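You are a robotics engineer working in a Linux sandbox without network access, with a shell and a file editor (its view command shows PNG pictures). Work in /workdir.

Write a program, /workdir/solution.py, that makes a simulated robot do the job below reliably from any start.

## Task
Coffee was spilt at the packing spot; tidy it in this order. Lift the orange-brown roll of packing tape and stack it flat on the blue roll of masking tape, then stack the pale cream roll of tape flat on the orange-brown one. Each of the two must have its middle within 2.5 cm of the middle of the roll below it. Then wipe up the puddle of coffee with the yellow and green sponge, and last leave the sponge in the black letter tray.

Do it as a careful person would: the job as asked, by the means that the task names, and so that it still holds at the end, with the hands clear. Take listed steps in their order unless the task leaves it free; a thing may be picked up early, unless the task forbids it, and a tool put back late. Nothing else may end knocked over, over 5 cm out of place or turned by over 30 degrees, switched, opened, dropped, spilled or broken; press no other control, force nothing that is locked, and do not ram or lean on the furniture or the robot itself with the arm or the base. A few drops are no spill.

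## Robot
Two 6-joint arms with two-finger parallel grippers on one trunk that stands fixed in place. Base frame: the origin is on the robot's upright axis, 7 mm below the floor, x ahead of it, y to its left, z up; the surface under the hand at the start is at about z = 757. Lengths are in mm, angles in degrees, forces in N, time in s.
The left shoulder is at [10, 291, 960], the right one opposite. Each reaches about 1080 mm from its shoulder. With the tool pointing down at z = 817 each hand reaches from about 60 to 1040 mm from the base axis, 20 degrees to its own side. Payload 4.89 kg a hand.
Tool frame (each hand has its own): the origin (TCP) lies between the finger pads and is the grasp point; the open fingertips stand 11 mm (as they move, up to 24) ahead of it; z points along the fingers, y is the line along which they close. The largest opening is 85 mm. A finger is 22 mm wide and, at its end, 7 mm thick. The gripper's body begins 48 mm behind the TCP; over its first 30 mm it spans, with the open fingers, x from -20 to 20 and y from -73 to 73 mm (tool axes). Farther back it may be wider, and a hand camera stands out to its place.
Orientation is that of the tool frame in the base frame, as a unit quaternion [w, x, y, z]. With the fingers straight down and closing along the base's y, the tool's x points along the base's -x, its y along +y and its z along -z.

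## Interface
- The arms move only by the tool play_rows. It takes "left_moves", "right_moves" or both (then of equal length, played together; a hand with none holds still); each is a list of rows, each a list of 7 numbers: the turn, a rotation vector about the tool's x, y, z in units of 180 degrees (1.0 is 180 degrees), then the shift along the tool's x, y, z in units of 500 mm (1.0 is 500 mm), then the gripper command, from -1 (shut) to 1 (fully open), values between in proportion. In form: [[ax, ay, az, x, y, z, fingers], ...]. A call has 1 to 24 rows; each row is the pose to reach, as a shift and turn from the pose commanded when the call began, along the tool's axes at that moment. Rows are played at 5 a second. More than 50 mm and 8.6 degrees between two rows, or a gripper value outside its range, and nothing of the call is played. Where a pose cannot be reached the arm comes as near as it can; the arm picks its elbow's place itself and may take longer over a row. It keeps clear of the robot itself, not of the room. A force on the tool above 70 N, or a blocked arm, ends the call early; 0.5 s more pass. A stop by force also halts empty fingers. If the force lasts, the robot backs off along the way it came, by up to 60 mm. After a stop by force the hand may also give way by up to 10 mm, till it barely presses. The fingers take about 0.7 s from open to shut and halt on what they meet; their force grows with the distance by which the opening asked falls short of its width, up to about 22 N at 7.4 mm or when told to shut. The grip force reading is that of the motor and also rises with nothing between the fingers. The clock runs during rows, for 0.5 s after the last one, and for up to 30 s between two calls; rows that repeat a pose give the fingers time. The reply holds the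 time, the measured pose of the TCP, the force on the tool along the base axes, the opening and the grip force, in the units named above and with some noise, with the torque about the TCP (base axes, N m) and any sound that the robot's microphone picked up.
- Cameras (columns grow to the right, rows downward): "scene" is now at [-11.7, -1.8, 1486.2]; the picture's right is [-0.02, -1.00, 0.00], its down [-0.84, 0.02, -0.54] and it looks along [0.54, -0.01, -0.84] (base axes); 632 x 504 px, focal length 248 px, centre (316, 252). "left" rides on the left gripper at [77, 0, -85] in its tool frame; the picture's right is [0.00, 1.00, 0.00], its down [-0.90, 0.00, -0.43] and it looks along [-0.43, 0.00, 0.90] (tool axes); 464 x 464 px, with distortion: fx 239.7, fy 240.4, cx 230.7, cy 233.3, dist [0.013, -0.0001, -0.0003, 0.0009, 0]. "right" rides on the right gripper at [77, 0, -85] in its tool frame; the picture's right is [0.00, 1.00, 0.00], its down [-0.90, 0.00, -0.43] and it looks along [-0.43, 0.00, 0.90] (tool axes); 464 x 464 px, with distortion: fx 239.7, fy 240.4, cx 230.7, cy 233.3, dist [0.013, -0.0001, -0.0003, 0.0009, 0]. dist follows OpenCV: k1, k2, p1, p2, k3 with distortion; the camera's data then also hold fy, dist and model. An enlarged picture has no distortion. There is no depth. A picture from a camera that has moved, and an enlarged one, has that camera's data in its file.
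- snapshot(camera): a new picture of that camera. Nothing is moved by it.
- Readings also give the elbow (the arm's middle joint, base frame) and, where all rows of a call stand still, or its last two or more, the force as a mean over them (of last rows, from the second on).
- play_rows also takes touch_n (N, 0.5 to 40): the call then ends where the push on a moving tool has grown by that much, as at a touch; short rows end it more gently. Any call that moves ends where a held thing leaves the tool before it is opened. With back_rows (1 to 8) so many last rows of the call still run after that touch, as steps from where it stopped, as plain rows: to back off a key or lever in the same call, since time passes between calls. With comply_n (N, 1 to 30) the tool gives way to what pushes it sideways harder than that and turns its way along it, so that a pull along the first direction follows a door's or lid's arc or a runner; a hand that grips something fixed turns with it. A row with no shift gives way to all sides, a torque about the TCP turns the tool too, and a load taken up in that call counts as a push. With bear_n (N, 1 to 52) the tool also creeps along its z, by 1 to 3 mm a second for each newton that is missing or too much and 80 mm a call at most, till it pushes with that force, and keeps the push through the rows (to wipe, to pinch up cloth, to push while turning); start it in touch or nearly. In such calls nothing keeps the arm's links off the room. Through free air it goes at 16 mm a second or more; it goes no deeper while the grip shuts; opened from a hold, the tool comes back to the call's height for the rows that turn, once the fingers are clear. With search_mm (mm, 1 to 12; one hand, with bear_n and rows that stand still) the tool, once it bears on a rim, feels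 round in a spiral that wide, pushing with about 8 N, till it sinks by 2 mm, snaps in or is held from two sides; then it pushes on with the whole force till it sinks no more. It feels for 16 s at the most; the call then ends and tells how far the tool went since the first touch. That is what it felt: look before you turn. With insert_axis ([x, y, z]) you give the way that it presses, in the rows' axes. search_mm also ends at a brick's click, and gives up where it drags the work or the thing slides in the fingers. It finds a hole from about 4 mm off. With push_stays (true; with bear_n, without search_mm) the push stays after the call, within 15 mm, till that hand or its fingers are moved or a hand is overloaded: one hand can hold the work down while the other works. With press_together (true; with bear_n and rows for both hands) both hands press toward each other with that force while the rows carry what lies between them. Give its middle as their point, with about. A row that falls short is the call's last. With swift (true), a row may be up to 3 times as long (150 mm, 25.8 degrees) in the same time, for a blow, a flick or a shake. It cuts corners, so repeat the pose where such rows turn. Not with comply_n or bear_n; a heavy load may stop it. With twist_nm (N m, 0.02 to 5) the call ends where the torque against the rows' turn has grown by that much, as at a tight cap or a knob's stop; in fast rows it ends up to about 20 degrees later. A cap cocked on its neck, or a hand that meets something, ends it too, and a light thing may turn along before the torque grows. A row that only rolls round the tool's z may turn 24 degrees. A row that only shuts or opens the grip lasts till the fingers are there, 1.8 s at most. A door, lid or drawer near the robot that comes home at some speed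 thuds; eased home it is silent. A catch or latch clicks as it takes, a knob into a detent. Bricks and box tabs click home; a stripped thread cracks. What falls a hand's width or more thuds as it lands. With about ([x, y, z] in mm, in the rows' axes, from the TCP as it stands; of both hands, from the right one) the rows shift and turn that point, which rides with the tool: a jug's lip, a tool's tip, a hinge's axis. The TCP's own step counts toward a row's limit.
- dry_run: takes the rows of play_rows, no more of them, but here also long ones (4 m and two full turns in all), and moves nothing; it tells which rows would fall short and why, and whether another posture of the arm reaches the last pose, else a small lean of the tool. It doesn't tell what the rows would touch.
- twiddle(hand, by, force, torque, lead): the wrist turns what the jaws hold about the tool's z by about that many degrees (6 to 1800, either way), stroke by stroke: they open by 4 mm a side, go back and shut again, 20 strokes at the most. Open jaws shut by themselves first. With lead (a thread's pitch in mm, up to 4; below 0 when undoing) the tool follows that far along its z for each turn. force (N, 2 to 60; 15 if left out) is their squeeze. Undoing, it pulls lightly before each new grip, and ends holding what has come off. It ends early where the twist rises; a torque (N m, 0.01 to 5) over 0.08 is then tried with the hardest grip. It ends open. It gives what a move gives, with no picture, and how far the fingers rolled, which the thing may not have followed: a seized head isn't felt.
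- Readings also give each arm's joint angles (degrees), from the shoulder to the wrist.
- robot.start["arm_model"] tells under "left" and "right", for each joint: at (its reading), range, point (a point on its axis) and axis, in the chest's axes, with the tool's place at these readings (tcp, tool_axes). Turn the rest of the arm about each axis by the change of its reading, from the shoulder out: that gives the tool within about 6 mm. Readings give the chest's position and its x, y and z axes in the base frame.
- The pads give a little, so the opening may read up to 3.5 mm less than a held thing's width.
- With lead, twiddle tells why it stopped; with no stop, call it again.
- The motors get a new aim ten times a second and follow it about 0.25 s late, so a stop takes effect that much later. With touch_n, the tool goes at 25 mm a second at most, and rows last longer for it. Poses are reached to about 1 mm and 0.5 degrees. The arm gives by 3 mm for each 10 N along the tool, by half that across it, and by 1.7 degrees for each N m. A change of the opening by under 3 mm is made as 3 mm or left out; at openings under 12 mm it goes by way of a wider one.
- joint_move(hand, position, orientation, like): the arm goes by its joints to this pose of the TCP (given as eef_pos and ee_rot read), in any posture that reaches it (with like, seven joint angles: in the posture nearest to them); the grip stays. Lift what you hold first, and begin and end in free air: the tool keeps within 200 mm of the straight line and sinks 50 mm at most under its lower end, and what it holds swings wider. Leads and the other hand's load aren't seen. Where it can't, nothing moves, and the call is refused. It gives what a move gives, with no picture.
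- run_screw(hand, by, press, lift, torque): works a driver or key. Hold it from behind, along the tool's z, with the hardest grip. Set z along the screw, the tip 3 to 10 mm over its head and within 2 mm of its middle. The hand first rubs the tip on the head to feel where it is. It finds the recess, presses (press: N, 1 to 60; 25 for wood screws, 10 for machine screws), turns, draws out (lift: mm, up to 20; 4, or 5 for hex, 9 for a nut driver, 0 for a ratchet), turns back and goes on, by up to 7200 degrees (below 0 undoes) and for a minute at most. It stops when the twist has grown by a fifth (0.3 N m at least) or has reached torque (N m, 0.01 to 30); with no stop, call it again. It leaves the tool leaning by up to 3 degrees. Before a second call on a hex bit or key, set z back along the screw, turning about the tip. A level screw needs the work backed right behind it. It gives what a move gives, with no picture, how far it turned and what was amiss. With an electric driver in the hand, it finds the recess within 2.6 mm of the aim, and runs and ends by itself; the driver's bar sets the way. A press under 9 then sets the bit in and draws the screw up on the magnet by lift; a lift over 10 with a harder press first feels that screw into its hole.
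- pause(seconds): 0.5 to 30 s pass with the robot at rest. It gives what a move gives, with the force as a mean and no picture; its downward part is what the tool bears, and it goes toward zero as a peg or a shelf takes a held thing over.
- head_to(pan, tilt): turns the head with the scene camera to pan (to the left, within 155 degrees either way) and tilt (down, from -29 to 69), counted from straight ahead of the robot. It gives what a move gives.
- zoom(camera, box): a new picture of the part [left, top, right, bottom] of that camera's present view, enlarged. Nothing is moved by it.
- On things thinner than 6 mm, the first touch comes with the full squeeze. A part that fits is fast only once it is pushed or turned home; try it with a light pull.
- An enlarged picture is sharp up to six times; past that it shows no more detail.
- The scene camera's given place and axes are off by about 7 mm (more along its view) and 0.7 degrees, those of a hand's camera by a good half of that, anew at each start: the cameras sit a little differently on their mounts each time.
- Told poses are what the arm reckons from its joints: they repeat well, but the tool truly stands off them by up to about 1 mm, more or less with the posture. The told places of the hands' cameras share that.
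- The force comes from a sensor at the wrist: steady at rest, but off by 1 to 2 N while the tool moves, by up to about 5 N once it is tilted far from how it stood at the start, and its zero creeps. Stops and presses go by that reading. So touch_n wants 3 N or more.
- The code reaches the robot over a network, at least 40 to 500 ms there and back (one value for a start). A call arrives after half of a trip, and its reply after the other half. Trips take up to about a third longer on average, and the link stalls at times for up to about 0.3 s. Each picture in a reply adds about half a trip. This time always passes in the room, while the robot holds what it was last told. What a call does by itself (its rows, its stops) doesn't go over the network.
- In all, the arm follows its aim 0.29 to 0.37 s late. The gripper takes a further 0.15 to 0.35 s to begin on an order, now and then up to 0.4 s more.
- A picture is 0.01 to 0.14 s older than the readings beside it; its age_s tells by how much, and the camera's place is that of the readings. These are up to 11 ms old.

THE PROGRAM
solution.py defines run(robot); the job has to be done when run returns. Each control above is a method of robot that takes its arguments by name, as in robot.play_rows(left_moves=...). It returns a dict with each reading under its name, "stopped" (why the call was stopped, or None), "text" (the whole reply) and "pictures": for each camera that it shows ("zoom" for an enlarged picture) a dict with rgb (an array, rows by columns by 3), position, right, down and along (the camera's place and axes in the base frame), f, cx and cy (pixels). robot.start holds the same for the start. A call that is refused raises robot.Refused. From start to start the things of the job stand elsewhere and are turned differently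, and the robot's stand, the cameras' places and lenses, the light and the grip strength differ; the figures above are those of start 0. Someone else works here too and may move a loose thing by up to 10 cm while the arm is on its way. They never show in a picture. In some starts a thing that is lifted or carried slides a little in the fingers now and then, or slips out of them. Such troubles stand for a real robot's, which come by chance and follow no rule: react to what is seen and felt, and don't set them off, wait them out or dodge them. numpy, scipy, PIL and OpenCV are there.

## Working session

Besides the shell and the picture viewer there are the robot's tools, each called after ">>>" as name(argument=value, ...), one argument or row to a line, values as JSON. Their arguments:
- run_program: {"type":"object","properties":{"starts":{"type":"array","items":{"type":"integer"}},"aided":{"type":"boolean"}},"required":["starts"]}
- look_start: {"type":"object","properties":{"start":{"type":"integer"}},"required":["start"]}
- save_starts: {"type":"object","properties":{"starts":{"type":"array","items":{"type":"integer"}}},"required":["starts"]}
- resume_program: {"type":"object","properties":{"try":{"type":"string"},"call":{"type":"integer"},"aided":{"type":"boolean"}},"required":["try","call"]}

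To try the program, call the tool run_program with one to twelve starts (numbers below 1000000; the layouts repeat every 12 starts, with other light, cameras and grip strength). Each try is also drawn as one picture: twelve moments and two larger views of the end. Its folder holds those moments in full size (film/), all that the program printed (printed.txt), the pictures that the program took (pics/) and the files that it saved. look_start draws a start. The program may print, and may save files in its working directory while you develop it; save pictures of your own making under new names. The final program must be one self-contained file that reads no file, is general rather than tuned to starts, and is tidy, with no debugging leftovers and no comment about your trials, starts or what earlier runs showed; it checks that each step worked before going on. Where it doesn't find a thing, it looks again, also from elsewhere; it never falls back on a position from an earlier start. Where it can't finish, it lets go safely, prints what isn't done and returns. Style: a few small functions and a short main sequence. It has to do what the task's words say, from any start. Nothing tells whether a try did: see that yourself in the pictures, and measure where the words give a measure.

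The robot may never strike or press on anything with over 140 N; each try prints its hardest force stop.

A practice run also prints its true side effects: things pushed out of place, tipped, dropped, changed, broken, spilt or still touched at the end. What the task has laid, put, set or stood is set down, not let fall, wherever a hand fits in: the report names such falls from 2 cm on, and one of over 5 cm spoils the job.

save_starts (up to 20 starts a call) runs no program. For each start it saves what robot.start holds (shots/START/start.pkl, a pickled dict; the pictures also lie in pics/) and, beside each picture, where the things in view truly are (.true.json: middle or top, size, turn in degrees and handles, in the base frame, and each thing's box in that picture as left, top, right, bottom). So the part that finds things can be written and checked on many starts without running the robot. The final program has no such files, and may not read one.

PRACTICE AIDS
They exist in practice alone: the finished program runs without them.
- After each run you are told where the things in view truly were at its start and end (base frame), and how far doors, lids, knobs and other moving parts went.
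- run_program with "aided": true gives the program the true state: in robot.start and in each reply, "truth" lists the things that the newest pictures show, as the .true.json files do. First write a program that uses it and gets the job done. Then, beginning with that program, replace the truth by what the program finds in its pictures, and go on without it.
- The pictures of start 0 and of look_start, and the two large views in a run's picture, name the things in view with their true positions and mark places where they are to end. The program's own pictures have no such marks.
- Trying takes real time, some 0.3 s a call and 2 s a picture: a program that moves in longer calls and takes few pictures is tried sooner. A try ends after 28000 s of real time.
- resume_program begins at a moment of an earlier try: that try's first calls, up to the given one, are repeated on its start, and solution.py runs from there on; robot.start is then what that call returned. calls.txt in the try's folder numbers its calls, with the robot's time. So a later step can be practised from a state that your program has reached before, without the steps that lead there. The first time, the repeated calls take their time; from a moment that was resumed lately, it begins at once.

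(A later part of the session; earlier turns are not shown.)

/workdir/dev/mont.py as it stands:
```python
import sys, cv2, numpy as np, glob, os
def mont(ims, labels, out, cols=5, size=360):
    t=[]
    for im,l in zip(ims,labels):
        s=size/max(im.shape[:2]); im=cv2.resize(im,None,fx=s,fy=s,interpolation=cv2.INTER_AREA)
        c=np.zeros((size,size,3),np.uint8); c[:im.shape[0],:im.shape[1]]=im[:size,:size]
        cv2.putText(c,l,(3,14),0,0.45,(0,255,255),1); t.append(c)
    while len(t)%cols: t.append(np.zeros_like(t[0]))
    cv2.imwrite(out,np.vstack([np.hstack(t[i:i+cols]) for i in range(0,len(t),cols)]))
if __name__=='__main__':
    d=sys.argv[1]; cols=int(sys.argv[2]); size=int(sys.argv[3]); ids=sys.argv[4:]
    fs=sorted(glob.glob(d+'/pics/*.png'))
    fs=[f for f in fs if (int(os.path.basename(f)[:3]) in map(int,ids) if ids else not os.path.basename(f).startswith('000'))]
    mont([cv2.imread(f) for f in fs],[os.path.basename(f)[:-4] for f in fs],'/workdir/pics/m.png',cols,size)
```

```bash
cd /workdir; cat > dev/sol.py <<'EOF'
"""Stack two rolls of tape on a third, wipe up the coffee and leave the sponge in the tray.

Lengths are in mm, angles in degrees, places in the base frame. The right hand does the work.
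The pose of a thing is [x, y, z of the middle of its top, tilt about x, tilt about y, yaw].
"""
from collections import namedtuple

import cv2
import numpy as np
from scipy.spatial.transform import Rotation

Thing = namedtuple("Thing", "name colour half height")  # half: radius, or half length and width
BLUE = Thing("blue roll", "blue", 55.5, 25)
ORANGE = Thing("orange-brown roll", "orange", 52, 48)
CREAM = Thing("cream roll", "cream", 52, 48)
SPONGE = Thing("sponge", "green", (45, 30), 32)
TRAY = Thing("letter tray", "black", (150, 180), 32)
BORE = 37.6                          # inner radius of the rolls
WALL = 44.5                          # from a roll's axis to the middle of its wall
TIP = 24                             # shut fingertips ahead of the TCP
SAFE = 175                           # TCP height over the table that clears the whole stack
WORK_AREA = np.array([700.0, -20.0, 757.0])
SHOULDER, REACH = np.array([60.0, -420.0]), 885
PARK = {"left": (420, 560, 1080), "right": (450, -540, 1050)}
UP = np.array([0.0, 0.0, 1.0])
CIRCLE = np.array([[np.cos(a), np.sin(a), 0] for a in np.radians(np.arange(0, 360, 10))])


class Trouble(Exception):
    """A step did not work and has to be begun again."""


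# ---------------------------------------------------------------- geometry

def turned(yaw):
    return Rotation.from_euler("z", yaw, degrees=True)


def down(yaw):
    """Tool pointing down. At yaw 0 its camera is toward the robot and its y to the left."""
    return turned(yaw) * Rotation.from_euler("y", 180, degrees=True)


def tilt_of(pose):
    return Rotation.from_rotvec(pose[..., 3:] * [1, 1, 0], degrees=True)


def bearing(vector):
    return np.degrees(np.arctan2(vector[1], vector[0]))


def apart(a, b):
    return np.hypot(a[0] - b[0], a[1] - b[1])


def at_height(place, z):
    return np.array([place[0], place[1], z], float)


def grid(centre, reach, step):
    steps = np.arange(-reach, reach + step, step)
    return np.dstack([*np.meshgrid(steps, steps), np.zeros((len(steps),) * 2)]) + centre[:3]


# ---------------------------------------------------------------- seeing

def ramp(value, none, full):
    return np.clip((value - none) / (full - none), 0, 1)


def colour_maps(rgb):
    """How well each pixel fits each colour, judged against the grey of the table."""
    rgb = cv2.GaussianBlur(rgb.astype(np.float32), (0, 0), 0.8) + 4
    light = rgb.mean(2)
    grey = (light > 0.6 * np.percentile(light, 75)) & (np.ptp(rgb, axis=2) < 0.25 * light)
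    rgb /= np.median(rgb[grey], axis=0)
    light, red, warm = rgb.mean(2), rgb[..., 0] - rgb[..., 1], rgb[..., 1] - rgb[..., 2]
    maps = {
        "orange": ramp(red, 0.10, 0.17),
        "cream": ramp(warm, 0.06, 0.12) * ramp(red, 0.16, 0.11) * ramp(light, 0.7, 0.95),
        "blue": ramp(-warm, 0.12, 0.25),
        "green": ramp(-red / light, 0.12, 0.3) * ramp(warm, 0.0, 0.03),
        "coffee": ramp((red + warm) / light, 0.15, 0.35),
        "black": ramp(light, 0.75, 0.5),
    }
    return {**maps, "anything": np.maximum.reduce(list(maps.values())), "shade": np.log(rgb)}


class View:
    """A picture whose colours are looked up by places in the room."""

    def __init__(self, picture, correction=0):
        self.camera, self.maps = picture, colour_maps(picture["rgb"])
        self.eye = np.array(picture["position"]) + correction

    def pixels(self, points):
        cam = self.camera
        x, y, z = ((points - self.eye) @ cam[axis] for axis in ("right", "down", "along"))
        x, y = x / np.maximum(z, 1), y / np.maximum(z, 1)
        bulge = 1 + cam.get("dist", [0])[0] * (x * x + y * y)
        return np.float32([cam["cx"] + cam["f"] * x * bulge,
                           cam["cy"] + cam.get("fy", cam["f"]) * y * bulge])

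    def sample(self, colour, points):
        return cv2.remap(self.maps[colour], *self.pixels(points), cv2.INTER_LINEAR)


def ring_score(view, roll, poses, gap):
    """For each pose, how well the picture shows the roll's top: its colour and both its edges."""
    spokes = CIRCLE @ tilt_of(poses).inv().as_matrix()

    def on(colour, radius):
        return view.sample(colour, poses[:, None, :3] + radius * spokes)

    inner = np.maximum((on("shade", BORE + gap) - on("shade", BORE - gap)).max(2), 0)
    outer = np.abs(on("shade", roll.half + gap) - on("shade", roll.half - gap)).max(2)
    edges = inner / (inner + 0.3) + outer / (outer + 0.3)
    ring = on(roll.colour, WALL + 2) * (1 - on(roll.colour, BORE - 6))
    return (ring * (0.3 + 0.6 * edges)).mean(1)


def box_score(view, box, poses, gap):
    """For each pose, how well the box's colour fills its outline and ends there."""
    square = CIRCLE / np.abs(CIRCLE).max(1, keepdims=True)
    axes, half = turned(poses[:, 5]).inv().as_matrix(), np.array([*box.half, 0])
    gap = gap * half[0] / 25

    def on(size):
        return view.sample(box.colour, poses[:, None, :3] + (square * size) @ axes)

    return (on(half - gap) * (1 - on(half + gap))).mean(1) * on(half / 2).mean(1)


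def refine(score, pose, spread):
    """Climb to the best pose nearby (cross-entropy method); rows of spread span the search."""
    rng = np.random.default_rng(0)
    for _ in range(8):
        poses = pose + rng.normal(size=(400, len(spread))) @ spread
        best = poses[np.argsort(-score(poses))[:30]]
        pose, spread = best.mean(0), (best - pose) / np.sqrt(len(best))
    return pose


def find(view, thing, near, reach, level=False, least=0.45):
    """The thing's pose within reach of a place, or None. With level, it lies flat at that height."""
    is_roll = np.isscalar(thing.half)

    def score(poses, gap=3.0):
        return (ring_score if is_roll else box_score)(view, thing, poses, gap)

    places = grid(near, reach, 20 if thing is TRAY else 4)
    probe = CIRCLE[::3] * (WALL if is_roll else 15)
    places = places[np.mean([view.sample(thing.colour, places + p) for p in probe], axis=0) > 0.3]
    if not len(places):
        return None
    yaws = [0] if is_roll else range(0, 180, 10)
    tries = [np.c_[places, np.tile([0, 0, yaw], (len(places), 1))] for yaw in yaws]
    pose = np.vstack(tries)[np.argmax([score(poses) for poses in tries])]
    ray = (pose[:3] - view.eye) / np.linalg.norm(pose[:3] - view.eye)
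    flat = np.vstack([np.diag([5, 5, 0, 0, 0, 5]), [*ray * (0 if level else 10), 0, 0, 0]])
    pose = refine(score, pose, flat)
    if is_roll and not level:
        flat = np.vstack([flat, np.diag([0, 0, 0, 8, 8, 0])])
        pose = max(pose, refine(score, pose, flat), key=lambda p: score(p[None])[0])
    pose = refine(lambda poses: score(poses, 1.3), pose, flat / 3)
    quality = score(pose[None], 2.0)[0]
    DEBUG(thing, pose, quality)
    return pose if quality > least else None


# ---------------------------------------------------------------- the robot

class Arm:
    """Moves one arm to poses in the base frame and keeps its last readings."""

    def __init__(self, robot, side):
        self.robot, self.side, self.opening = robot, side, 85
        self.note(robot.start)

    def note(self, reply):
        self.pos = np.array(reply[f"{self.side}_eef_pos"], float)
        self.rot = Rotation.from_quat(np.roll(reply[f"{self.side}_ee_rot"], -1))
        self.width = reply[f"{self.side}_width"]

    def play(self, poses, **options):
        """Go through the poses. Returns whether a touch that was asked for ended the move."""
        for first in range(0, len(poses), 24):
            back = self.rot.inv()
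            rows = [np.r_[(back * rot).as_rotvec() / np.pi, back.apply(pos - self.pos) / 500,
                          self.opening / 42.5 - 1].tolist() for pos, rot in poses[first:first + 24]]
            reply = self.robot.play_rows(**{f"{self.side}_moves": rows}, **options)
            self.note(reply)
            if reply["stopped"] and "as much as was asked" in reply["stopped"]:
                return True
            if reply["stopped"]:
                raise Trouble(reply["stopped"])
        return False

    def move(self, *places, rot=None, step=40, **options):
        """Go straight from place to place, turning to rot on the first leg."""
        pos, start, poses = self.pos, self.rot, []
        rot = start if rot is None else rot
        for place in places:
            way, turn = place - pos, (start.inv() * rot).as_rotvec()
            count = int(max(np.linalg.norm(way) / step, np.linalg.norm(turn) / np.radians(7.5))) + 1
            poses += [(pos + way * part, start * Rotation.from_rotvec(turn * part))
                      for part in [*np.arange(1, count + 1) / count, 1]]
            pos, start = pos + way, rot
        return self.play(poses, **options)

    def travel(self, place, rot, over, step=40):
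        """Go up, across at no less than the height over, and down."""
        if self.pos[2] < over - 5:
            self.move(at_height(self.pos, over), step=step)
        self.move(at_height(place, max(place[2], over)), place, rot=rot, step=step)

    def feel(self, place):
        """Creep toward a place. Returns whether something was touched on the way."""
        return self.move(place, step=3, touch_n=4.5)

    def grip(self, opening):
        self.opening = opening
        self.play([(self.pos, self.rot)] * 2)


class Cell:
    """The robot at its table, and what it has learnt about both."""

    def __init__(self, robot):
        self.robot, self.arm = robot, Arm(robot, "right")
        self.table = WORK_AREA[2]
        self.hand_error, self.scene_error = np.zeros(3), np.zeros(3)
        self.stack = None                # top of the blue roll
        self.spill = None                # places where coffee was seen
        self.taken_at = None             # where the thing in the hand was picked up
        Arm(robot, "left").move(PARK["left"], rot=down(0))
        robot.head_to(pan=0, tilt=48)
        self.whole_scene = View(robot.snapshot(camera="scene")["pictures"]["scene"])

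    def go(self, place, rot):
        self.arm.travel(place, rot, self.table + SAFE)

    def scene_view(self, place, reach):
        """The head camera's picture, enlarged to the surroundings of a place."""
        whole = self.whole_scene
        size = np.array(whole.camera["rgb"].shape[1::-1])
        half = size / size[0] * whole.camera["f"] * reach / np.linalg.norm(place[:3] - whole.eye)
        half = np.minimum(half, size / 2)
        middle = np.clip(whole.pixels(place[:3]), half, size - half)
        reply = self.robot.zoom(camera="scene", box=[int(v) for v in (*(middle - half), *(middle + half))])
        return View(reply["pictures"]["zoom"], -self.scene_error)

    def hand_view(self):
        picture = self.robot.snapshot(camera="right")["pictures"]["right"]
        return View(picture, -self.arm.rot.apply(self.hand_error))

    def view_from_above(self, place, yaw=-60):
        """The hand camera's picture from right over a place."""
        self.go(at_height(place, max(place[2] + 100, self.table + SAFE)) - down(yaw).apply([70, 0, 0]), down(yaw))
        return self.hand_view()

    def overviews(self):
        """Pictures of the work area, from ever other places."""
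        yield self.scene_view(WORK_AREA, 720)
        self.go(PARK["right"], down(0))
        yield self.scene_view(WORK_AREA, 720)
        for y in (-450, -200, 50):
            self.go((680, y, self.table + 330), down(0))
            yield self.hand_view()

    def locate(self, thing):
        """Search for a thing and measure it from above. Returns its pose and that picture."""
        for view in self.overviews():
            pose = find(view, thing, at_height(WORK_AREA, self.table + thing.height), 600, level=True, least=0.3)
            for _ in range(3):
                if pose is None:
                    break
                guess, view = pose, self.view_from_above(pose)
                pose = find(view, thing, guess, 140)
                if pose is not None and apart(pose, guess) < 35:
                    return pose, view
        raise Trouble(f"the {thing.name} is not to be seen")

    def pick(self, thing, pose, grasp, rot, opening, squeeze, widths):
        """Take a thing at the grasp point, if a last look shows it still at its pose."""
        arm = self.arm
        arm.opening = opening
        self.go(grasp - rot.apply([0, 0, 50]), rot)
        now = find(self.hand_view(), thing, pose, 20, least=0.35)
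        if now is None or apart(now, pose) > 6:
            raise Trouble(f"the {thing.name} is no longer where it was")
        if arm.move(grasp, rot=rot, step=5, touch_n=6) or np.linalg.norm(arm.pos - grasp) > 5:
            raise Trouble(f"the fingers did not get round the {thing.name}")
        arm.grip(squeeze)
        if not widths[0] < arm.width < widths[1]:
            raise Trouble(f"the fingers missed the {thing.name}")
        self.taken_at = grasp, rot

    def release(self):
        """Open the fingers and draw them straight back."""
        self.taken_at = None
        self.arm.grip(min(85, self.arm.width + 28))
        self.arm.move(self.arm.pos - self.arm.rot.apply([0, 0, 55]), step=20)

    def let_go(self):
        """Free the hand: what it still holds is set down where it came from."""
        arm = self.arm
        if self.taken_at and arm.width > arm.opening + 0.8:
            place, rot = self.taken_at
            try:
                arm.travel(place + 20 * UP, rot, self.table + SAFE + 15, step=30)
                arm.feel(at_height(place, self.table + TIP))
            except Trouble as trouble:
                print(f"While putting it back: {trouble}")
        self.release()


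# ---------------------------------------------------------------- the steps

def calibrate(cell):
    """Find both cameras' offsets from opposite views of one roll, and the table's height by touch."""
    arm = cell.arm
    cell.hand_error, cell.scene_error = np.zeros(3), np.zeros(3)
    cell.go(PARK["right"], down(0))
    scene = cell.scene_view(WORK_AREA, 720)
    roll, view = cell.locate(ORANGE)
    opposite, again = (find(cell.view_from_above(roll, yaw), ORANGE, roll, 40) for yaw in (120, -60))
    afar = find(scene, ORANGE, roll, 70, level=True)
    if opposite is None or again is None or afar is None or apart(again, roll) > 3:
        raise Trouble("the views of the orange-brown roll do not agree")
    seen_table = (again[2] + opposite[2]) / 2 - ORANGE.height
    places = grid(at_height(roll, seen_table), 160, 4)
    room = cv2.distanceTransform(np.uint8(view.sample("anything", places) < 0.5), cv2.DIST_L2, 3)
    behind = (places[..., 0] > roll[0] + 40) & (np.linalg.norm(places[..., :2] - roll[:2], axis=2) < 120)
    bare = places[behind][room[behind].argmax()]
    arm.opening = 0
    cell.go(bare + (TIP + 60) * UP, arm.rot)
    if not arm.feel(bare + (TIP - 25) * UP) or arm.pos[2] - TIP > seen_table + 20:
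        raise Trouble("the table was not felt where it was seen")
    cell.table = arm.pos[2] - TIP
    middle = at_height((again + opposite) / 2, cell.table + ORANGE.height)
    cell.hand_error = down(-60).inv().apply(at_height(again[:3] - middle, seen_table - cell.table))
    cell.scene_error = afar[:3] - middle
    DEBUG('calib', cell.table, cell.hand_error, cell.scene_error)


def pick_roll(cell, roll):
    """Take a roll by its wall, on a side where the outer finger has room."""
    pose, view = cell.locate(roll)
    finger = np.array([[x, -y, 15] for x in (-18, 0, 18) for y in (62, 70, 78, 86)])

    def cost(yaw):
        places = pose[:3] + (tilt_of(pose) * down(yaw)).apply(finger)
        return view.sample("anything", places[None]).mean() + abs(yaw + 60) / 500 - places[:, 2].mean() / 100

    rot = down(min(range(-120, 121, 15), key=cost))
    if np.hypot(*pose[3:5]) > 7:
        rot = tilt_of(pose) * rot
    cell.pick(roll, pose, pose[:3] + rot.apply([0, -WALL, 14]), rot, 46, 0, (9, 24))


def stack_roll(cell, roll, lower):
    """Set a roll down on the middle of the lower one, and check that it lies there."""
    arm, rot = cell.arm, down(-90)
    target, _ = cell.locate(lower)
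    pick_roll(cell, roll)
    height = max(target[2], cell.table + 48) + roll.height + 10
    arm.travel(at_height(target, height) - rot.apply([65, 0, 0]), rot, max(height, arm.pos[2] + 20), step=30)
    view = cell.hand_view()
    target = find(view, lower, target, 110, level=True, least=0.3)
    held = find(view, roll, arm.pos + arm.rot.apply([0, WALL, -14]), 16, least=0.35)
    if target is None or held is None:
        raise Trouble(f"the {roll.name} and the {lower.name} are not both in view")
    place = target[:3] + roll.height * UP + arm.pos - held[:3]
    arm.move(at_height(place, height), rot=rot, step=25)
    find(cell.hand_view(), lower, target, 110, level=True, least=0.3)
    if not arm.feel(place - 12 * UP):
        raise Trouble(f"the {lower.name} was not felt")
    DEBUG('place', place, arm.pos)
    cell.hand_view(); cell.scene_view(target, 220)
    cell.release()
    now = find(cell.view_from_above(target + [0, 0, 48, 0, 0, 0], -90), roll, target[:3] + roll.height * UP, 60)
    if now is None or apart(now, target) > 12 or abs(now[2] - target[2] - roll.height) > 8:
        raise Trouble(f"the {roll.name} does not lie well on the {lower.name}")
    cell.stack = now


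def pick_sponge(cell):
    """Take the sponge across its width, with the camera turned away from the stack."""
    pose, _ = cell.locate(SPONGE)
    pose[2] = cell.table + SPONGE.height

    def cost(yaw):
        camera = pose[:3] + down(yaw).apply([77, 0, 0])
        return abs(yaw - 40) + 10 * max(0, 140 - apart(camera, cell.stack))

    yaw = min((y for y in pose[5] + np.array([-360, -180, 0, 180]) if -140 < y < 160), key=cost)
    cell.pick(SPONGE, pose, pose[:3] - 2 * UP, down(yaw), 85, 44, (44.5, 66))


def find_coffee(cell):
    """The places near the stack where the head camera shows coffee."""
    foot = at_height(cell.stack, cell.table)
    view = cell.scene_view(foot, 400)
    top = find(view, CREAM, cell.stack, 40, level=True)
    if top is None:
        raise Trouble("the stack is not to be seen")
    view.eye += cell.stack[:3] - top[:3]
    outline = np.vstack([foot + 61 * CIRCLE, cell.stack[:3] + 61 * CIRCLE])
    cv2.fillConvexPoly(view.maps["coffee"], cv2.convexHull(np.int32(view.pixels(outline).T)), 0)
    places = grid(foot, 340, 2)
    wet = np.uint8(view.sample("coffee", places) > 0.5)
    if cell.spill is None:
        depth = cv2.distanceTransform(wet, cv2.DIST_L2, 3)
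        _, labels = cv2.connectedComponents(wet)
        cell.spill = places[labels == labels.flat[depth.argmax()]]
    centre, radius = cv2.minEnclosingCircle(np.float32(cell.spill[:, :2]))
    coffee = places[(wet > 0) & (np.linalg.norm(places[..., :2] - centre, axis=2) < radius + 25)]
    DEBUG('coffee', len(coffee) * 4, centre, radius, 'gap', np.linalg.norm(cell.spill - foot, axis=1).min() - 56)
    return coffee


def wipe(cell, coffee):
    """Rub over the coffee in overlapping lanes that lead away from the stack, and back again."""
    arm, foot = cell.arm, at_height(cell.stack, cell.table)
    outward = bearing(cell.spill.mean(0) - foot)
    rot = down((outward + 360) % 360 - 180)
    along, across, _ = turned(-outward).apply(coffee - foot).T
    middle, span = (across.max() + across.min()) / 2, max(np.ptp(across) - 20, 10)
    corners = []
    for lane, side in enumerate(middle + span * np.linspace(-0.5, 0.5, int(span / 28) + 2)):
        beside = max(abs(side) - SPONGE.half[1], 0)
        nearest = SPONGE.half[0] + np.sqrt(max(59 ** 2 - beside ** 2, 0))
        ends = max(along.min() + 25, nearest), max(along.max() - 10, nearest + 30)
        corners += [(end, side, 0) for end in ends[::(-1) ** lane]]
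    path = foot + turned(outward).apply(corners + corners[-2::-1])
    arm.travel(path[0] + 45 * UP, rot, cell.table + 70, step=30)
    if not arm.feel(path[0] + 20 * UP):
        raise Trouble("the sponge did not reach the table")
    cell.hand_view()
    arm.move(*(at_height(place, arm.pos[2]) for place in path[1:]), rot=rot, step=14, bear_n=6)
    arm.travel(foot + [-190, -150, 70], down(60), cell.table + 70, step=30)
    cell.hand_view()


def wipe_coffee(cell):
    cell.go(PARK["right"], down(0))
    coffee = find_coffee(cell)
    pick_sponge(cell)
    for _ in range(3):
        if len(coffee) < 5:
            return
        wipe(cell, coffee)
        coffee = find_coffee(cell)
    raise Trouble("coffee is left")


def stow_sponge(cell):
    arm = cell.arm
    if not cell.taken_at:
        pick_sponge(cell)
    arm.travel(at_height(cell.stack, cell.table + 70) - [190, 100, 0], down(30), cell.table + 70, step=30)
    tray = find(cell.scene_view(WORK_AREA, 720), TRAY, at_height(WORK_AREA, cell.table + TRAY.height), 600, level=True, least=0.3)
    if tray is None:
        raise Trouble("the tray is not to be seen")
    spots = tray[:3] + turned(tray[5]).apply([[x, y, 0] for x in range(-30, 31, 10) for y in range(-90, 91, 10)])
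    spot = min(spots, key=lambda s: apart(s, tray) + 10 * max(0, apart(s, SHOULDER) - REACH))
    arm.move(at_height(cell.stack, cell.table + 120) - [190, 0, 0], at_height(spot, cell.table + 120), rot=down(0), step=30)
    cell.hand_view()
    if not arm.feel(at_height(spot, cell.table + 22)) or arm.pos[2] > cell.table + 55:
        raise Trouble("the tray's floor was not felt")
    cell.release()
    cell.go(PARK["right"], down(0))
    view = cell.scene_view(WORK_AREA, 720)
    find(view, SPONGE, at_height(spot, cell.table + 38), 100, level=True)
    find(view, TRAY, tray, 100, level=True)


def run(robot):
    cell = Cell(robot)
    steps = [("measure the table", calibrate),
             ("stack the orange-brown roll", lambda cell: stack_roll(cell, ORANGE, BLUE)),
             ("stack the cream roll", lambda cell: stack_roll(cell, CREAM, ORANGE)),
             ("wipe up the coffee", wipe_coffee),
             ("leave the sponge in the tray", stow_sponge)]
    setbacks = 0
    while steps and setbacks < 6:
        try:
            steps[0][1](cell)
            print(f"Done: {steps.pop(0)[0]}")
        except (Trouble, robot.Refused) as trouble:
            print(f"Setback: {trouble}")
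            setbacks += 1
            cell.let_go()
    for name, _ in steps:
        print(f"Not done: {name}")
EOF
cat > dev/wrap.py <<'EOF'


# ======== development logging ========
import pickle as _pk, time as _time
_LOG = {'truth': None, 'pics': [], 'n': 0}
np.set_printoptions(precision=1, suppress=True, linewidth=200)
_NAMES = {'blue': 'masking tape', 'orange': 'roll of packing tape', 'cream': 'roll of packing tape', 'green': 'sponge', 'yellow': 'sponge', 'sponge': 'sponge', 'black': 'docket tray'}
_OUT = open('trace.txt', 'w', buffering=1)
_print = print
def print(*a):
    _print(*a); _print('#', *a, file=_OUT)
def DEBUG(*a):
    if isinstance(a[0], Thing):
        th, pose, q = a; err = ''
        c = [np.array(t['centre']) + [0, 0, 0 if th.colour == 'black' else th.height / 2] for t in (_LOG['truth'] or []) if t['name'] == _NAMES[th.colour]]
        if c: err = pose[:3] - min(c, key=lambda v: np.linalg.norm(v - pose[:3]))
        _print(f'   find {th.colour} {pose} q={q:.2f} err {err}', file=_OUT)
    else:
        _print('   dbg', *a, file=_OUT)
class _Spy:
    def __init__(s, r): s.r, s.start, s.Refused = r, r.start, r.Refused
    def __getattr__(s, name):
        def call(**kw):
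            r = getattr(s.r, name)(**kw); _LOG['n'] += 1
            if r.get('pictures'):
                _LOG['truth'] = r.get('truth')
                _LOG['pics'].append((_LOG['n'], {k: {a: b for a, b in p.items() if a != 'rgb'} for k, p in r['pictures'].items()}, r.get('truth')))
                _print(_LOG['n'], name, kw.get('camera'), 'pic', len(_LOG['pics']) - 1, [(t['name'][:4], *map(int, t['centre']), t.get('tilt')) for t in r.get('truth') or [] if t['name'][:4] in ('roll', 'mask', 'spon')], file=_OUT)
            elif 'right_eef_pos' in r:
                _print(_LOG['n'], name, {k: (len(v) if isinstance(v, list) else v) for k, v in kw.items()}, r['time_s'], r['right_eef_pos'], 'w', r['right_width'], 'g', r['right_grip_force'], 'F', r['right_wrist_force'], r['text'].split('head pan')[1].split('\n')[1:], file=_OUT)
            return r
        return call
_run = run
def run(robot):
    try:
        _run(_Spy(robot))
    finally:
        _pk.dump(_LOG['pics'], open('log.pkl', 'wb')); _print('cpu', round(_time.process_time()))
EOF
cat dev/sol.py dev/wrap.py > solution.py; python3 - <<'EOF'
import pickle,time,os
os.chdir('/workdir'); import solution as S, numpy as np
L=pickle.load(open('runs/002_start0/log.pkl','rb'))
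for i,things in [(1,[S.BLUE,S.ORANGE,S.CREAM,S.SPONGE,S.TRAY]),(19,[S.SPONGE]),(20,[S.SPONGE])]:
    r=L[i][1]; S._LOG['truth']=r['truth']; v=S.View(list(r['pictures'].values())[0])
    for th in things:
        t=time.time(); S.find(v,th,S.at_height(S.WORK_AREA,757+th.height),600,level=i==1); print(time.time()-t)
print(open('trace.txt').read())
EOF
```

```text
0.10391545295715332
0.09982752799987793
0.09255433082580566
0.18955159187316895
0.12248539924621582
0.08389711380004883
0.08459949493408203
   find blue [ 810.3 -125.8  782.     0.     0.    -0.1] q=0.99 err [25.3  9.2 -0.5]
   find orange [ 559.3 -143.3  805.     0.     0.    -0.6] q=1.00 err [19.3  7.7  0. ]
   find cream [596.9   2.4 805.    0.    0.   -0.5] q=0.97 err [20.9 10.4  0. ]
   find green [ 527.5 -363.   789.     0.     0.    50.9] q=0.69 err [13.5  9.  -1. ]
   find black [668.8 288.2 789.    0.    0.    3.2] q=0.55 err [31.8 21.2 -1. ]
   find green [ 514.6 -376.3  793.     0.     0.    51.3] q=1.00 err [ 0.6 -4.3  3. ]
   find green [ 514.9 -375.5  787.8    0.     0.    51.9] q=1.00 err [ 0.9 -3.5 -2.2]
```

>>> run_program(
  starts=[0,1,10],
  aided=true,
)

```text
start 0: the program ran to its end; ended at 184 s after 97 calls; force stops 0; side effects: none; picture: runs/005_start0/film.png
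truly, at the start (base frame, mm): roll of packing tape middle [540.0, -151.0, 781.0], turned -101.0 degrees; masking tape middle [785.0, -135.0, 770.0], turned 45.0 degrees; roll of packing tape middle [576.0, -8.0, 781.0], turned 69.0 degrees; sponge middle [514.0, -372.0, 774.0]; docket tray middle [637.0, 267.0, 790.0], turned -3.0 degrees; docket middle [626.0, -453.0, 757.0], turned -89.0 degrees; docket middle [618.0, -613.0, 757.0], turned -96.0 degrees; rubber stamp middle [836.0, -464.0, 795.0], turned -93.0 degrees; 10 by 8 by 4 cm soft parcel middle [889.0, 191.0, 775.0], turned -57.0 degrees; 13 by 6 by 4 cm bundled parcel middle [823.0, 347.0, 779.0], turned -65.0 degrees; marker pen middle [580.0, -761.0, 766.0], turned -18.0 degrees; 9 by 9 by 4 cm bundled parcel middle [933.0, 107.0, 783.0], turned -16.0 degrees
truly, at the end (base frame, mm): roll of packing tape middle [785.0, -134.0, 806.0], turned -116.0 degrees; masking tape middle [785.0, -135.0, 770.0], turned 45.0 degrees; roll of packing tape middle [781.0, -130.0, 854.0], turned 26.0 degrees; sponge middle [616.0, 265.0, 778.0]; docket tray middle [637.0, 267.0, 790.0], turned -3.0 degrees; docket middle [618.0, -613.0, 757.0], turned -96.0 degrees; docket middle [626.0, -453.0, 757.0], turned -89.0 degrees; marker pen middle [580.0, -761.0, 766.0], turned -18.0 degrees; marker pen middle [587.0, -822.0, 766.0], turned 3.0 degrees
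truly, parts that move: top drawer slides from 0 (shut) to 315 (open) mm: 0 at the start, 0 to 0 on the way, 0 at the end
Done: measure the table
Done: stack the orange-brown roll
Done: stack the cream roll
Done: wipe up the coffee
Done: leave the sponge in the tray
cpu 6

start 1: the program ran to its end; ended at 227 s after 105 calls; force stops 0; side effects: none; picture: runs/005_start1/film.png
truly, at the start (base frame, mm): roll of packing tape middle [599.0, -113.0, 766.0], turned 166.0 degrees; masking tape middle [821.0, -79.0, 754.0], turned 179.0 degrees; roll of packing tape middle [643.0, 48.0, 766.0], turned 8.0 degrees; sponge middle [755.0, -393.0, 758.0]; docket tray middle [625.0, 332.0, 774.0], turned 1.0 degrees; docket middle [667.0, -387.0, 742.0], turned -85.0 degrees; rubber stamp middle [877.0, -382.0, 780.0], turned -89.0 degrees; 10 by 8 by 4 cm soft parcel middle [881.0, 275.0, 760.0], turned -53.0 degrees; 13 by 6 by 4 cm bundled parcel middle [803.0, 425.0, 764.0], turned -61.0 degrees; docket middle [671.0, -547.0, 742.0], turned -92.0 degrees
truly, at the end (base frame, mm): roll of packing tape middle [823.0, -73.0, 791.0], turned 137.0 degrees; masking tape middle [822.0, -75.0, 754.0], turned -179.0 degrees; roll of packing tape middle [815.0, -68.0, 839.0], turned -21.0 degrees; sponge middle [598.0, 281.0, 762.0]; docket tray middle [625.0, 332.0, 774.0], turned 1.0 degrees; docket middle [671.0, -547.0, 742.0], turned -92.0 degrees; marker pen middle [644.0, -698.0, 751.0], turned -14.0 degrees; docket middle [667.0, -387.0, 742.0], turned -85.0 degrees; marker pen middle [656.0, -758.0, 751.0], turned 7.0 degrees
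truly, parts that move: top drawer slides from 0 (shut) to 315 (open) mm: 0 at the start, 0 to 0 on the way, 0 at the end; stapler arm turns from 0 (shut) to 9 (open) degrees: -0 at the start, -0 to -0 on the way, -0 at the end; second drawer slides from 0 (shut) to 315 (open) mm: 0 at the start, 0 to 0 on the way, 0 at the end
Setback: row 1 steps farther than a row can; nothing moved
Done: measure the table
Done: stack the orange-brown roll
Done: stack the cream roll
Done: wipe up the coffee
Done: leave the sponge in the tray
cpu 6

start 10: the program ran to its end; ended at 44 s after 35 calls; force stops 0; side effects: sponge was laid on the spill, not wiped over it; picture: runs/005_start10/film.png
truly, at the start (base frame, mm): roll of packing tape middle [581.0, -136.0, 778.0], turned 173.0 degrees; masking tape middle [871.0, -84.0, 766.0], turned -165.0 degrees; roll of packing tape middle [562.0, 18.0, 778.0], turned 97.0 degrees; sponge middle [807.0, -355.0, 770.0]; docket tray middle [580.0, 367.0, 786.0], turned -172.0 degrees; docket middle [695.0, -408.0, 754.0], turned -81.0 degrees; docket middle [707.0, -567.0, 754.0], turned -88.0 degrees; rubber stamp middle [904.0, -391.0, 792.0], turned -85.0 degrees; 13 by 6 by 4 cm bundled parcel middle [786.0, 411.0, 776.0], turned -57.0 degrees; marker pen middle [689.0, -719.0, 763.0], turned -10.0 degrees; ink pad middle [944.0, -518.0, 762.0], turned -85.0 degrees; 10 by 8 by 4 cm soft parcel middle [871.0, 266.0, 772.0], turned -50.0 degrees
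truly, at the end (base frame, mm): roll of packing tape middle [581.0, -136.0, 778.0], turned 173.0 degrees; masking tape middle [871.0, -84.0, 766.0], turned -165.0 degrees; roll of packing tape middle [562.0, 18.0, 778.0], turned 97.0 degrees; sponge middle [807.0, -355.0, 770.0]; docket tray middle [580.0, 367.0, 786.0], turned -172.0 degrees
Setback: row 1 steps farther than a row can; nothing moved
Setback: row 1 steps farther than a row can; nothing moved
Setback: row 1 steps farther than a row can; nothing moved
Setback: row 1 steps farther than a row can; nothing moved
Setback: row 1 steps farther than a row can; nothing moved
Setback: row 1 steps farther than a row can; nothing moved
Not done: measure the table
Not done: stack the orange-brown roll
Not done: stack the cream roll
Not done: wipe up the coffee
Not done: leave the sponge in the tray
cpu 1
```

```bash
cd /workdir; cut -c1-175 runs/005_start1/trace.txt | sed -e "s/play_rows {'right_moves': //" -e "s/\[('roll.*//" | sed -n '1,200p'; grep -E "dbg|black" runs/005_start0/trace.txt
```

```text
1 play_rows {'left_moves': 12} 3.3 [605.1, -262.5, 1053.1] w 85.1 g 0.1 F [-0.2, -0.2, 0.3] []
2 head_to {'pan': 0, 'tilt': 48} 4.8 [605.1, -262.5, 1053.1] w 85.1 g 0.1 F [-0.3, 0.1, 0.3] []
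3 snapshot scene pic 0 
4 11} 8.8 [449.7, -540.1, 1050.0] w 85.1 g 0.2 F [0.0, -0.1, 0.2] []
5 zoom scene pic 1 
6 zoom scene pic 2 
   find orange [588.9 -98.1 805.    0.    0.    3.7] q=0.85 err [-10.1  14.9  15. ]
7 14} 14.1 [624.2, -158.0, 932.0] w 85.1 g 0.2 F [0.1, -0.1, 0.6] []
8 snapshot right pic 3 
   find orange [ 601.6 -110.6  786.6   -2.5   -1.6    3.3] q=1.02 err [ 2.6  2.4 -3.4]
9 24} 18.8 [593.3, -101.3, 932.5] w 85.1 g 0.0 F [-0.3, -0.2, 0.4] []
# Setback: row 1 steps farther than a row can; nothing moved
10 2} 20.6 [593.4, -101.3, 932.5] w 85.1 g 0.0 F [-0.2, -0.2, 0.4] []
11 4} 22.5 [593.5, -101.3, 987.4] w 85.1 g 0.1 F [-0.2, -0.2, -0.2] []
12 24} 28.3 [448.3, -540.0, 1047.7] w 85.1 g 0.0 F [-0.2, 0.1, 0.5] []
13 zoom scene pic 4 
14 zoom scene pic 5 
   find orange [588.9 -98.1 805.    0.    0.   -2.8] q=0.86 err [-10.1  14.9  15. ]
15 14} 33.7 [623.5, -158.2, 931.7] w 85.1 g 0.0 F [-0.4, -0.4, 0.5] []
16 snapshot right pic 6 
   find orange [ 601.4 -110.4  787.    -4.2   -1.     2.4] q=1.01 err [ 2.4  2.6 -3. ]
17 24} 40.3 [567.1, -49.8, 931.8] w 85.1 g 0.0 F [-0.4, -0.5, 0.4] []
18 3} 42.0 [566.0, -50.1, 931.8] w 85.1 g 0.2 F [0.1, -0.3, -0.1] []
19 snapshot right pic 7 
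   find orange [ 597.3 -113.2  788.6   -3.4   -3.    -2.3] q=1.09 err [-1.7 -0.2 -1.4]
20 24} 48.6 [637.2, -170.8, 932.2] w 85.1 g 0.0 F [-0.4, -0.3, 0.1] []
21 3} 50.2 [636.1, -170.3, 932.0] w 85.1 g 0.0 F [0.0, 0.0, 0.4] []
22 snapshot right pic 8 
   find orange [ 600.7 -110.6  787.8   -1.8   -5.    -8.2] q=1.06 err [ 1.7  2.4 -2.2]
   find orange [ 604.1 -100.6  787.     0.     0.    -3.6] q=0.94 err [ 5.1 12.4 -3. ]
23 7} 53.5 [709.1, -163.5, 823.8] w 0.0 g 13.9 F [-0.4, -0.2, 0.8] []
24 24, 'touch_n': 4.5} 58.9 [709.3, -162.8, 766.0] w 0.0 g 13.8 F [-0.5, -0.3, 0.6] ["stopped in row 22 (right hand): the force on the tool changed b
   dbg calib 742.0 [0.3 2.1 1.8] [ 5.1 11.2 -3. ]
# Done: measure the table
25 zoom scene pic 9 
   find blue [818.6 -77.1 767.    0.    0.    0.3] q=0.81 err [-2.4  1.9  0.5]
26 5} 61.8 [709.6, -162.8, 917.4] w 0.0 g 12.7 F [0.0, -0.4, 0.2] []
27 7} 64.3 [853.8, -137.8, 916.3] w 0.0 g 13.1 F [-0.5, -0.3, 0.4] []
28 snapshot right pic 10 
   find blue [820.8 -78.5 770.8  -1.5  -0.9   5.4] q=1.01 err [-0.2  0.5  4.3]
29 zoom scene pic 11 
   find orange [ 599.  -111.9  790.     0.     0.     2. ] q=0.95 err [0.  1.1 0. ]
30 9} 68.7 [633.7, -172.1, 916.3] w 0.0 g 13.3 F [-0.1, 0.0, 0.2] []
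31 snapshot right pic 12 
   find orange [ 599.3 -112.   789.9   -0.5   -2.7   -5.7] q=1.03 err [ 0.3  1.  -0.1]
32 8} 72.2 [560.7, -133.8, 825.5] w 46.1 g 0.0 F [-0.2, -0.2, 0.5] []
33 snapshot right pic 13 
   find orange [ 600.2 -112.8  792.     0.5    0.    -2.2] q=0.94 err [1.2 0.2 2. ]
34 11, 'touch_n': 6} 76.2 [561.1, -134.7, 776.7] w 46.1 g 0.1 F [-0.5, -0.2, 0.3] []
35 2} 78.4 [561.1, -134.6, 776.8] w 14.7 g 24.0 F [-0.4, -0.5, 0.6] []
36 4} 80.3 [560.7, -134.6, 847.3] w 14.7 g 23.7 F [-0.2, -0.3, -1.8] []
37 12} 83.7 [820.5, -143.2, 849.1] w 14.7 g 23.5 F [-0.3, 0.0, -1.4] []
38 snapshot right pic 14 
   find blue [821.2 -77.8 770.8   0.    0.   -3.7] q=0.95 err [0.2 1.2 4.3]
   find orange [ 864.2 -144.4  865.    -1.5    0.1    3.9] q=0.51 err [ 0.2 -1.4  3. ]
39 5} 86.6 [777.7, -76.8, 847.7] w 14.7 g 24.1 F [-0.2, -0.2, -1.2] []
40 snapshot right pic 15 
   find blue [820.6 -76.4 770.8   0.    0.    3.3] q=0.45 err [-0.4  2.6  4.3]
41 20, 'touch_n': 4.5} 92.0 [778.4, -76.6, 801.8] w 14.7 g 23.9 F [-0.7, -0.3, 1.2] ["stopped in row 18 (right hand): the force on the tool changed b
   dbg place [777.5 -76.7 802.9] [778.4 -76.6 801.8]
42 snapshot right pic 16 
43 zoom scene pic 17 
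44 2} 95.6 [778.4, -76.6, 801.7] w 43.2 g 0.0 F [-0.3, -0.2, 0.5] []
45 4} 97.4 [778.4, -76.7, 856.7] w 43.2 g 0.1 F [0.0, -0.6, -0.1] []
46 3} 99.1 [778.5, -76.9, 917.4] w 43.2 g 0.1 F [-0.1, -0.1, 0.0] []
47 6} 101.3 [821.3, -147.7, 918.4] w 43.2 g 0.1 F [-0.2, -0.1, 0.2] []
48 snapshot right pic 18 
   find orange [822.1 -75.8 816.4  -2.8  -2.   -6.7] q=1.01 err [0.1 1.2 1.4]
# Done: stack the orange-brown roll
49 zoom scene pic 19 
   find orange [850.6 -76.8 790.    0.    0.    3.5] q=0.90 err [ 28.6   0.2 -25. ]
50 8} 105.6 [885.1, -137.0, 917.0] w 43.2 g 0.0 F [0.0, 0.0, 0.3] []
51 snapshot right pic 20 
   find orange [821.6 -75.9 815.8  -0.9  -1.2 -10.7] q=1.01 err [-0.4  1.1  0.8]
52 zoom scene pic 21 
   find cream [642.5  49.5 790.    0.    0.   -0.4] q=0.96 err [-0.5  1.5  0. ]
53 10} 110.2 [678.3, -10.6, 917.2] w 43.2 g 0.0 F [-0.3, -0.1, 0.0] []
54 snapshot right pic 22 
   find cream [643.2  48.3 793.    3.2  -3.  -15.4] q=0.87 err [0.2 0.3 3. ]
55 8} 113.7 [604.5, 26.1, 829.5] w 46.1 g 0.1 F [-0.6, -0.2, 0.3] []
56 snapshot right pic 23 
   find cream [643.1  48.  793.3   2.5  -1.1  -3.9] q=0.77 err [ 0.1 -0.   3.3]
57 12, 'touch_n': 6} 117.9 [604.9, 26.2, 778.2] w 46.1 g 0.0 F [-0.5, -0.3, 0.4] []
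58 2} 120.0 [604.9, 26.2, 778.4] w 16.3 g 24.0 F [-0.9, -0.5, 1.6] []
59 5} 122.1 [604.2, 25.7, 874.0] w 16.3 g 23.7 F [-0.2, -0.4, -1.5] []
60 13} 125.7 [822.1, -139.8, 873.8] w 16.3 g 23.3 F [-0.4, -0.2, -1.4] []
61 snapshot right pic 24 
   find orange [821.8 -76.2 815.8   0.    0.    2.1] q=0.88 err [-0.2  0.8  0.8]
   find cream [ 874.  -145.7  879.7   -6.2   -0.7  -10.2] q=0.43 err [ 8.  -5.7 -5.3]
62 5} 128.6 [769.8, -70.3, 873.7] w 16.3 g 23.4 F [-0.3, -0.8, -1.4] []
63 snapshot right pic 25 
64 11, 'touch_n': 4.5} 132.3 [770.7, -70.1, 851.7] w 16.3 g 23.5 F [-0.6, -0.5, 1.0] ["stopped in row 10 (right hand): the force on the tool changed 
   dbg place [769.9 -70.3 857.9] [770.7 -70.1 851.7]
65 snapshot right pic 26 
66 zoom scene pic 27 
67 2} 135.6 [770.6, -70.1, 851.7] w 44.2 g 0.0 F [-0.4, -0.6, 0.5] []
68 4} 137.4 [770.7, -70.1, 906.3] w 44.2 g 0.0 F [-0.2, -0.3, -0.4] []
69 2} 138.8 [770.7, -70.3, 916.6] w 44.2 g 0.1 F [-0.1, -0.2, 0.0] []
70 6} 141.1 [821.7, -146.4, 964.5] w 44.2 g 0.1 F [-0.5, 0.0, 0.0] []
71 snapshot right pic 28 
   find cream [814.  -70.9 866.    2.   -3.3   2.3] q=0.84 err [0.  0.1 3. ]
# Done: stack the cream roll
72 17} 146.3 [451.0, -540.2, 1048.5] w 44.2 g 0.1 F [-0.1, -0.1, 0.0] []
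73 zoom scene pic 29 
   find cream [809.1 -68.8 866.    0.    0.   -3.5] q=1.07 err [-4.9  2.2  3. ]
   dbg coffee 8848 (824.0029907226562, -209.91357421875) 59.20314025878906 gap 25.999999999999986
74 zoom scene pic 30 
   find green [ 752.4 -390.3  774.     0.     0.    11.3] q=0.87 err [-2.6  2.7  0. ]
75 13} 151.8 [787.5, -451.3, 917.6] w 44.2 g 0.0 F [-0.3, -0.3, 0.5] []
76 snapshot right pic 31 
   find green [ 755.3 -392.6  786.9    0.     0.    11.3] q=1.00 err [ 0.3  0.4 12.9]
77 15} 156.6 [754.9, -392.9, 822.4] w 85.1 g 0.1 F [-0.4, -0.4, 0.2] []
78 snapshot right pic 32 
   find green [ 751.3 -394.1  782.3    0.     0.    11.3] q=1.00 err [-3.7 -1.1  8.3]
79 12, 'touch_n': 6} 160.8 [755.8, -393.0, 771.6] w 85.1 g 0.2 F [-0.7, -0.3, 0.4] []
80 2} 162.8 [756.6, -392.9, 774.0] w 46.7 g 7.3 F [-1.0, -0.6, 3.9] []
81 3} 164.4 [755.7, -392.9, 809.3] w 46.1 g 5.9 F [-0.4, -1.0, -0.3] []
82 15} 168.5 [780.4, -179.7, 787.1] w 46.1 g 5.8 F [-0.2, -0.5, 0.3] []
83 10, 'touch_n': 4.5} 170.9 [780.3, -179.7, 775.4] w 46.4 g 7.1 F [-0.1, -0.4, 2.5] ["stopped in row 8 (right hand): the force on the tool changed b
84 snapshot right pic 33 
85 24, 'bear_n': 6} 177.4 [836.0, -228.1, 771.2] w 46.7 g 7.9 F [-0.9, 2.5, 5.4] []
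86 24, 'bear_n': 6} 183.3 [837.3, -247.3, 771.3] w 46.7 g 7.2 F [0.7, -3.7, 6.0] []
87 24, 'bear_n': 6} 189.1 [780.4, -192.8, 771.1] w 46.7 g 7.6 F [-0.2, -4.3, 6.1] []
88 2, 'bear_n': 6} 190.5 [779.5, -180.4, 772.3] w 46.4 g 7.3 F [-0.8, -2.9, 4.5] []
89 3} 192.2 [779.2, -179.3, 809.9] w 46.1 g 6.1 F [-0.2, -0.6, 0.0] []
90 9} 195.0 [624.4, -220.8, 811.3] w 46.1 g 5.5 F [-0.1, -0.3, -0.3] []
91 snapshot right pic 34 
92 zoom scene pic 35 
   find cream [809.5 -66.2 866.    0.    0.   -0.4] q=1.08 err [-5.5  1.8  3. ]
   dbg coffee 0 (824.0029907226562, -209.91357421875) 59.20314025878906 gap 25.999999999999986
# Done: wipe up the coffee
93 8} 199.1 [624.1, -171.2, 812.7] w 46.1 g 5.4 F [-0.6, -0.4, -0.3] []
94 zoom scene pic 36 
   find black [627.3 342.3 774.    0.    0.    1.7] q=0.81 err [ 2.3 10.3  0. ]
95 18} 204.6 [597.5, 281.4, 861.2] w 46.1 g 5.3 F [-0.8, -0.4, 0.0] []
96 snapshot right pic 37 
97 24, 'touch_n': 4.5} 211.1 [599.4, 282.1, 790.9] w 46.1 g 5.9 F [-0.8, -0.6, 0.1] []
98 10, 'touch_n': 4.5} 213.4 [599.2, 281.8, 778.8] w 46.4 g 7.1 F [-0.7, -0.3, 3.0] ["stopped in row 7 (right hand): the force on the tool changed by
99 2} 215.5 [599.0, 281.6, 778.3] w 74.2 g 0.1 F [-0.7, -0.3, 0.3] []
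100 4} 217.3 [598.7, 281.4, 833.4] w 74.2 g 0.1 F [-0.1, -0.3, 0.0] []
101 4} 219.1 [598.7, 282.0, 917.2] w 74.2 g 0.0 F [-0.2, -0.3, -0.2] []
102 24} 225.0 [448.2, -539.9, 1050.8] w 74.2 g 0.0 F [-0.5, -0.2, 0.3] []
103 1} 226.2 [450.5, -539.8, 1049.7] w 74.2 g 0.1 F [-0.4, -0.2, 0.3] []
104 zoom scene pic 38 
   find green [589.1 280.7 780.    0.    0.    0.2] q=0.70 err [-8.9 -0.3  2. ]
   find black [627.3 343.2 774.    0.    0.    1.5] q=0.82 err [ 2.3 11.2  0. ]
# Done: leave the sponge in the tray
   dbg calib 757.6 [-2.1 -2.5  9.3] [26.4  5.9 -9.8]
   dbg place [ 742.5 -133.1  817.3] [ 742.9 -133.4  816.6]
   dbg place [ 737.4 -130.5  873.7] [ 737.2 -130.3  867.7]
   dbg coffee 9464 (789.5070190429688, -290.2034912109375) 61.000091552734375 gap 44.0
   dbg coffee 0 (789.5070190429688, -290.2034912109375) 61.000091552734375 gap 44.0
   find black [636.9 283.9 789.6   0.    0.   -4.1] q=0.51 err [-0.1 16.9 -0.4]
   find black [634.  282.6 789.6   0.    0.   -4.5] q=0.53 err [-3.  15.6 -0.4]
```

```bash
cd /workdir; python3 dev/mont.py runs/005_start1 8 240
```

```text
(no output)
```

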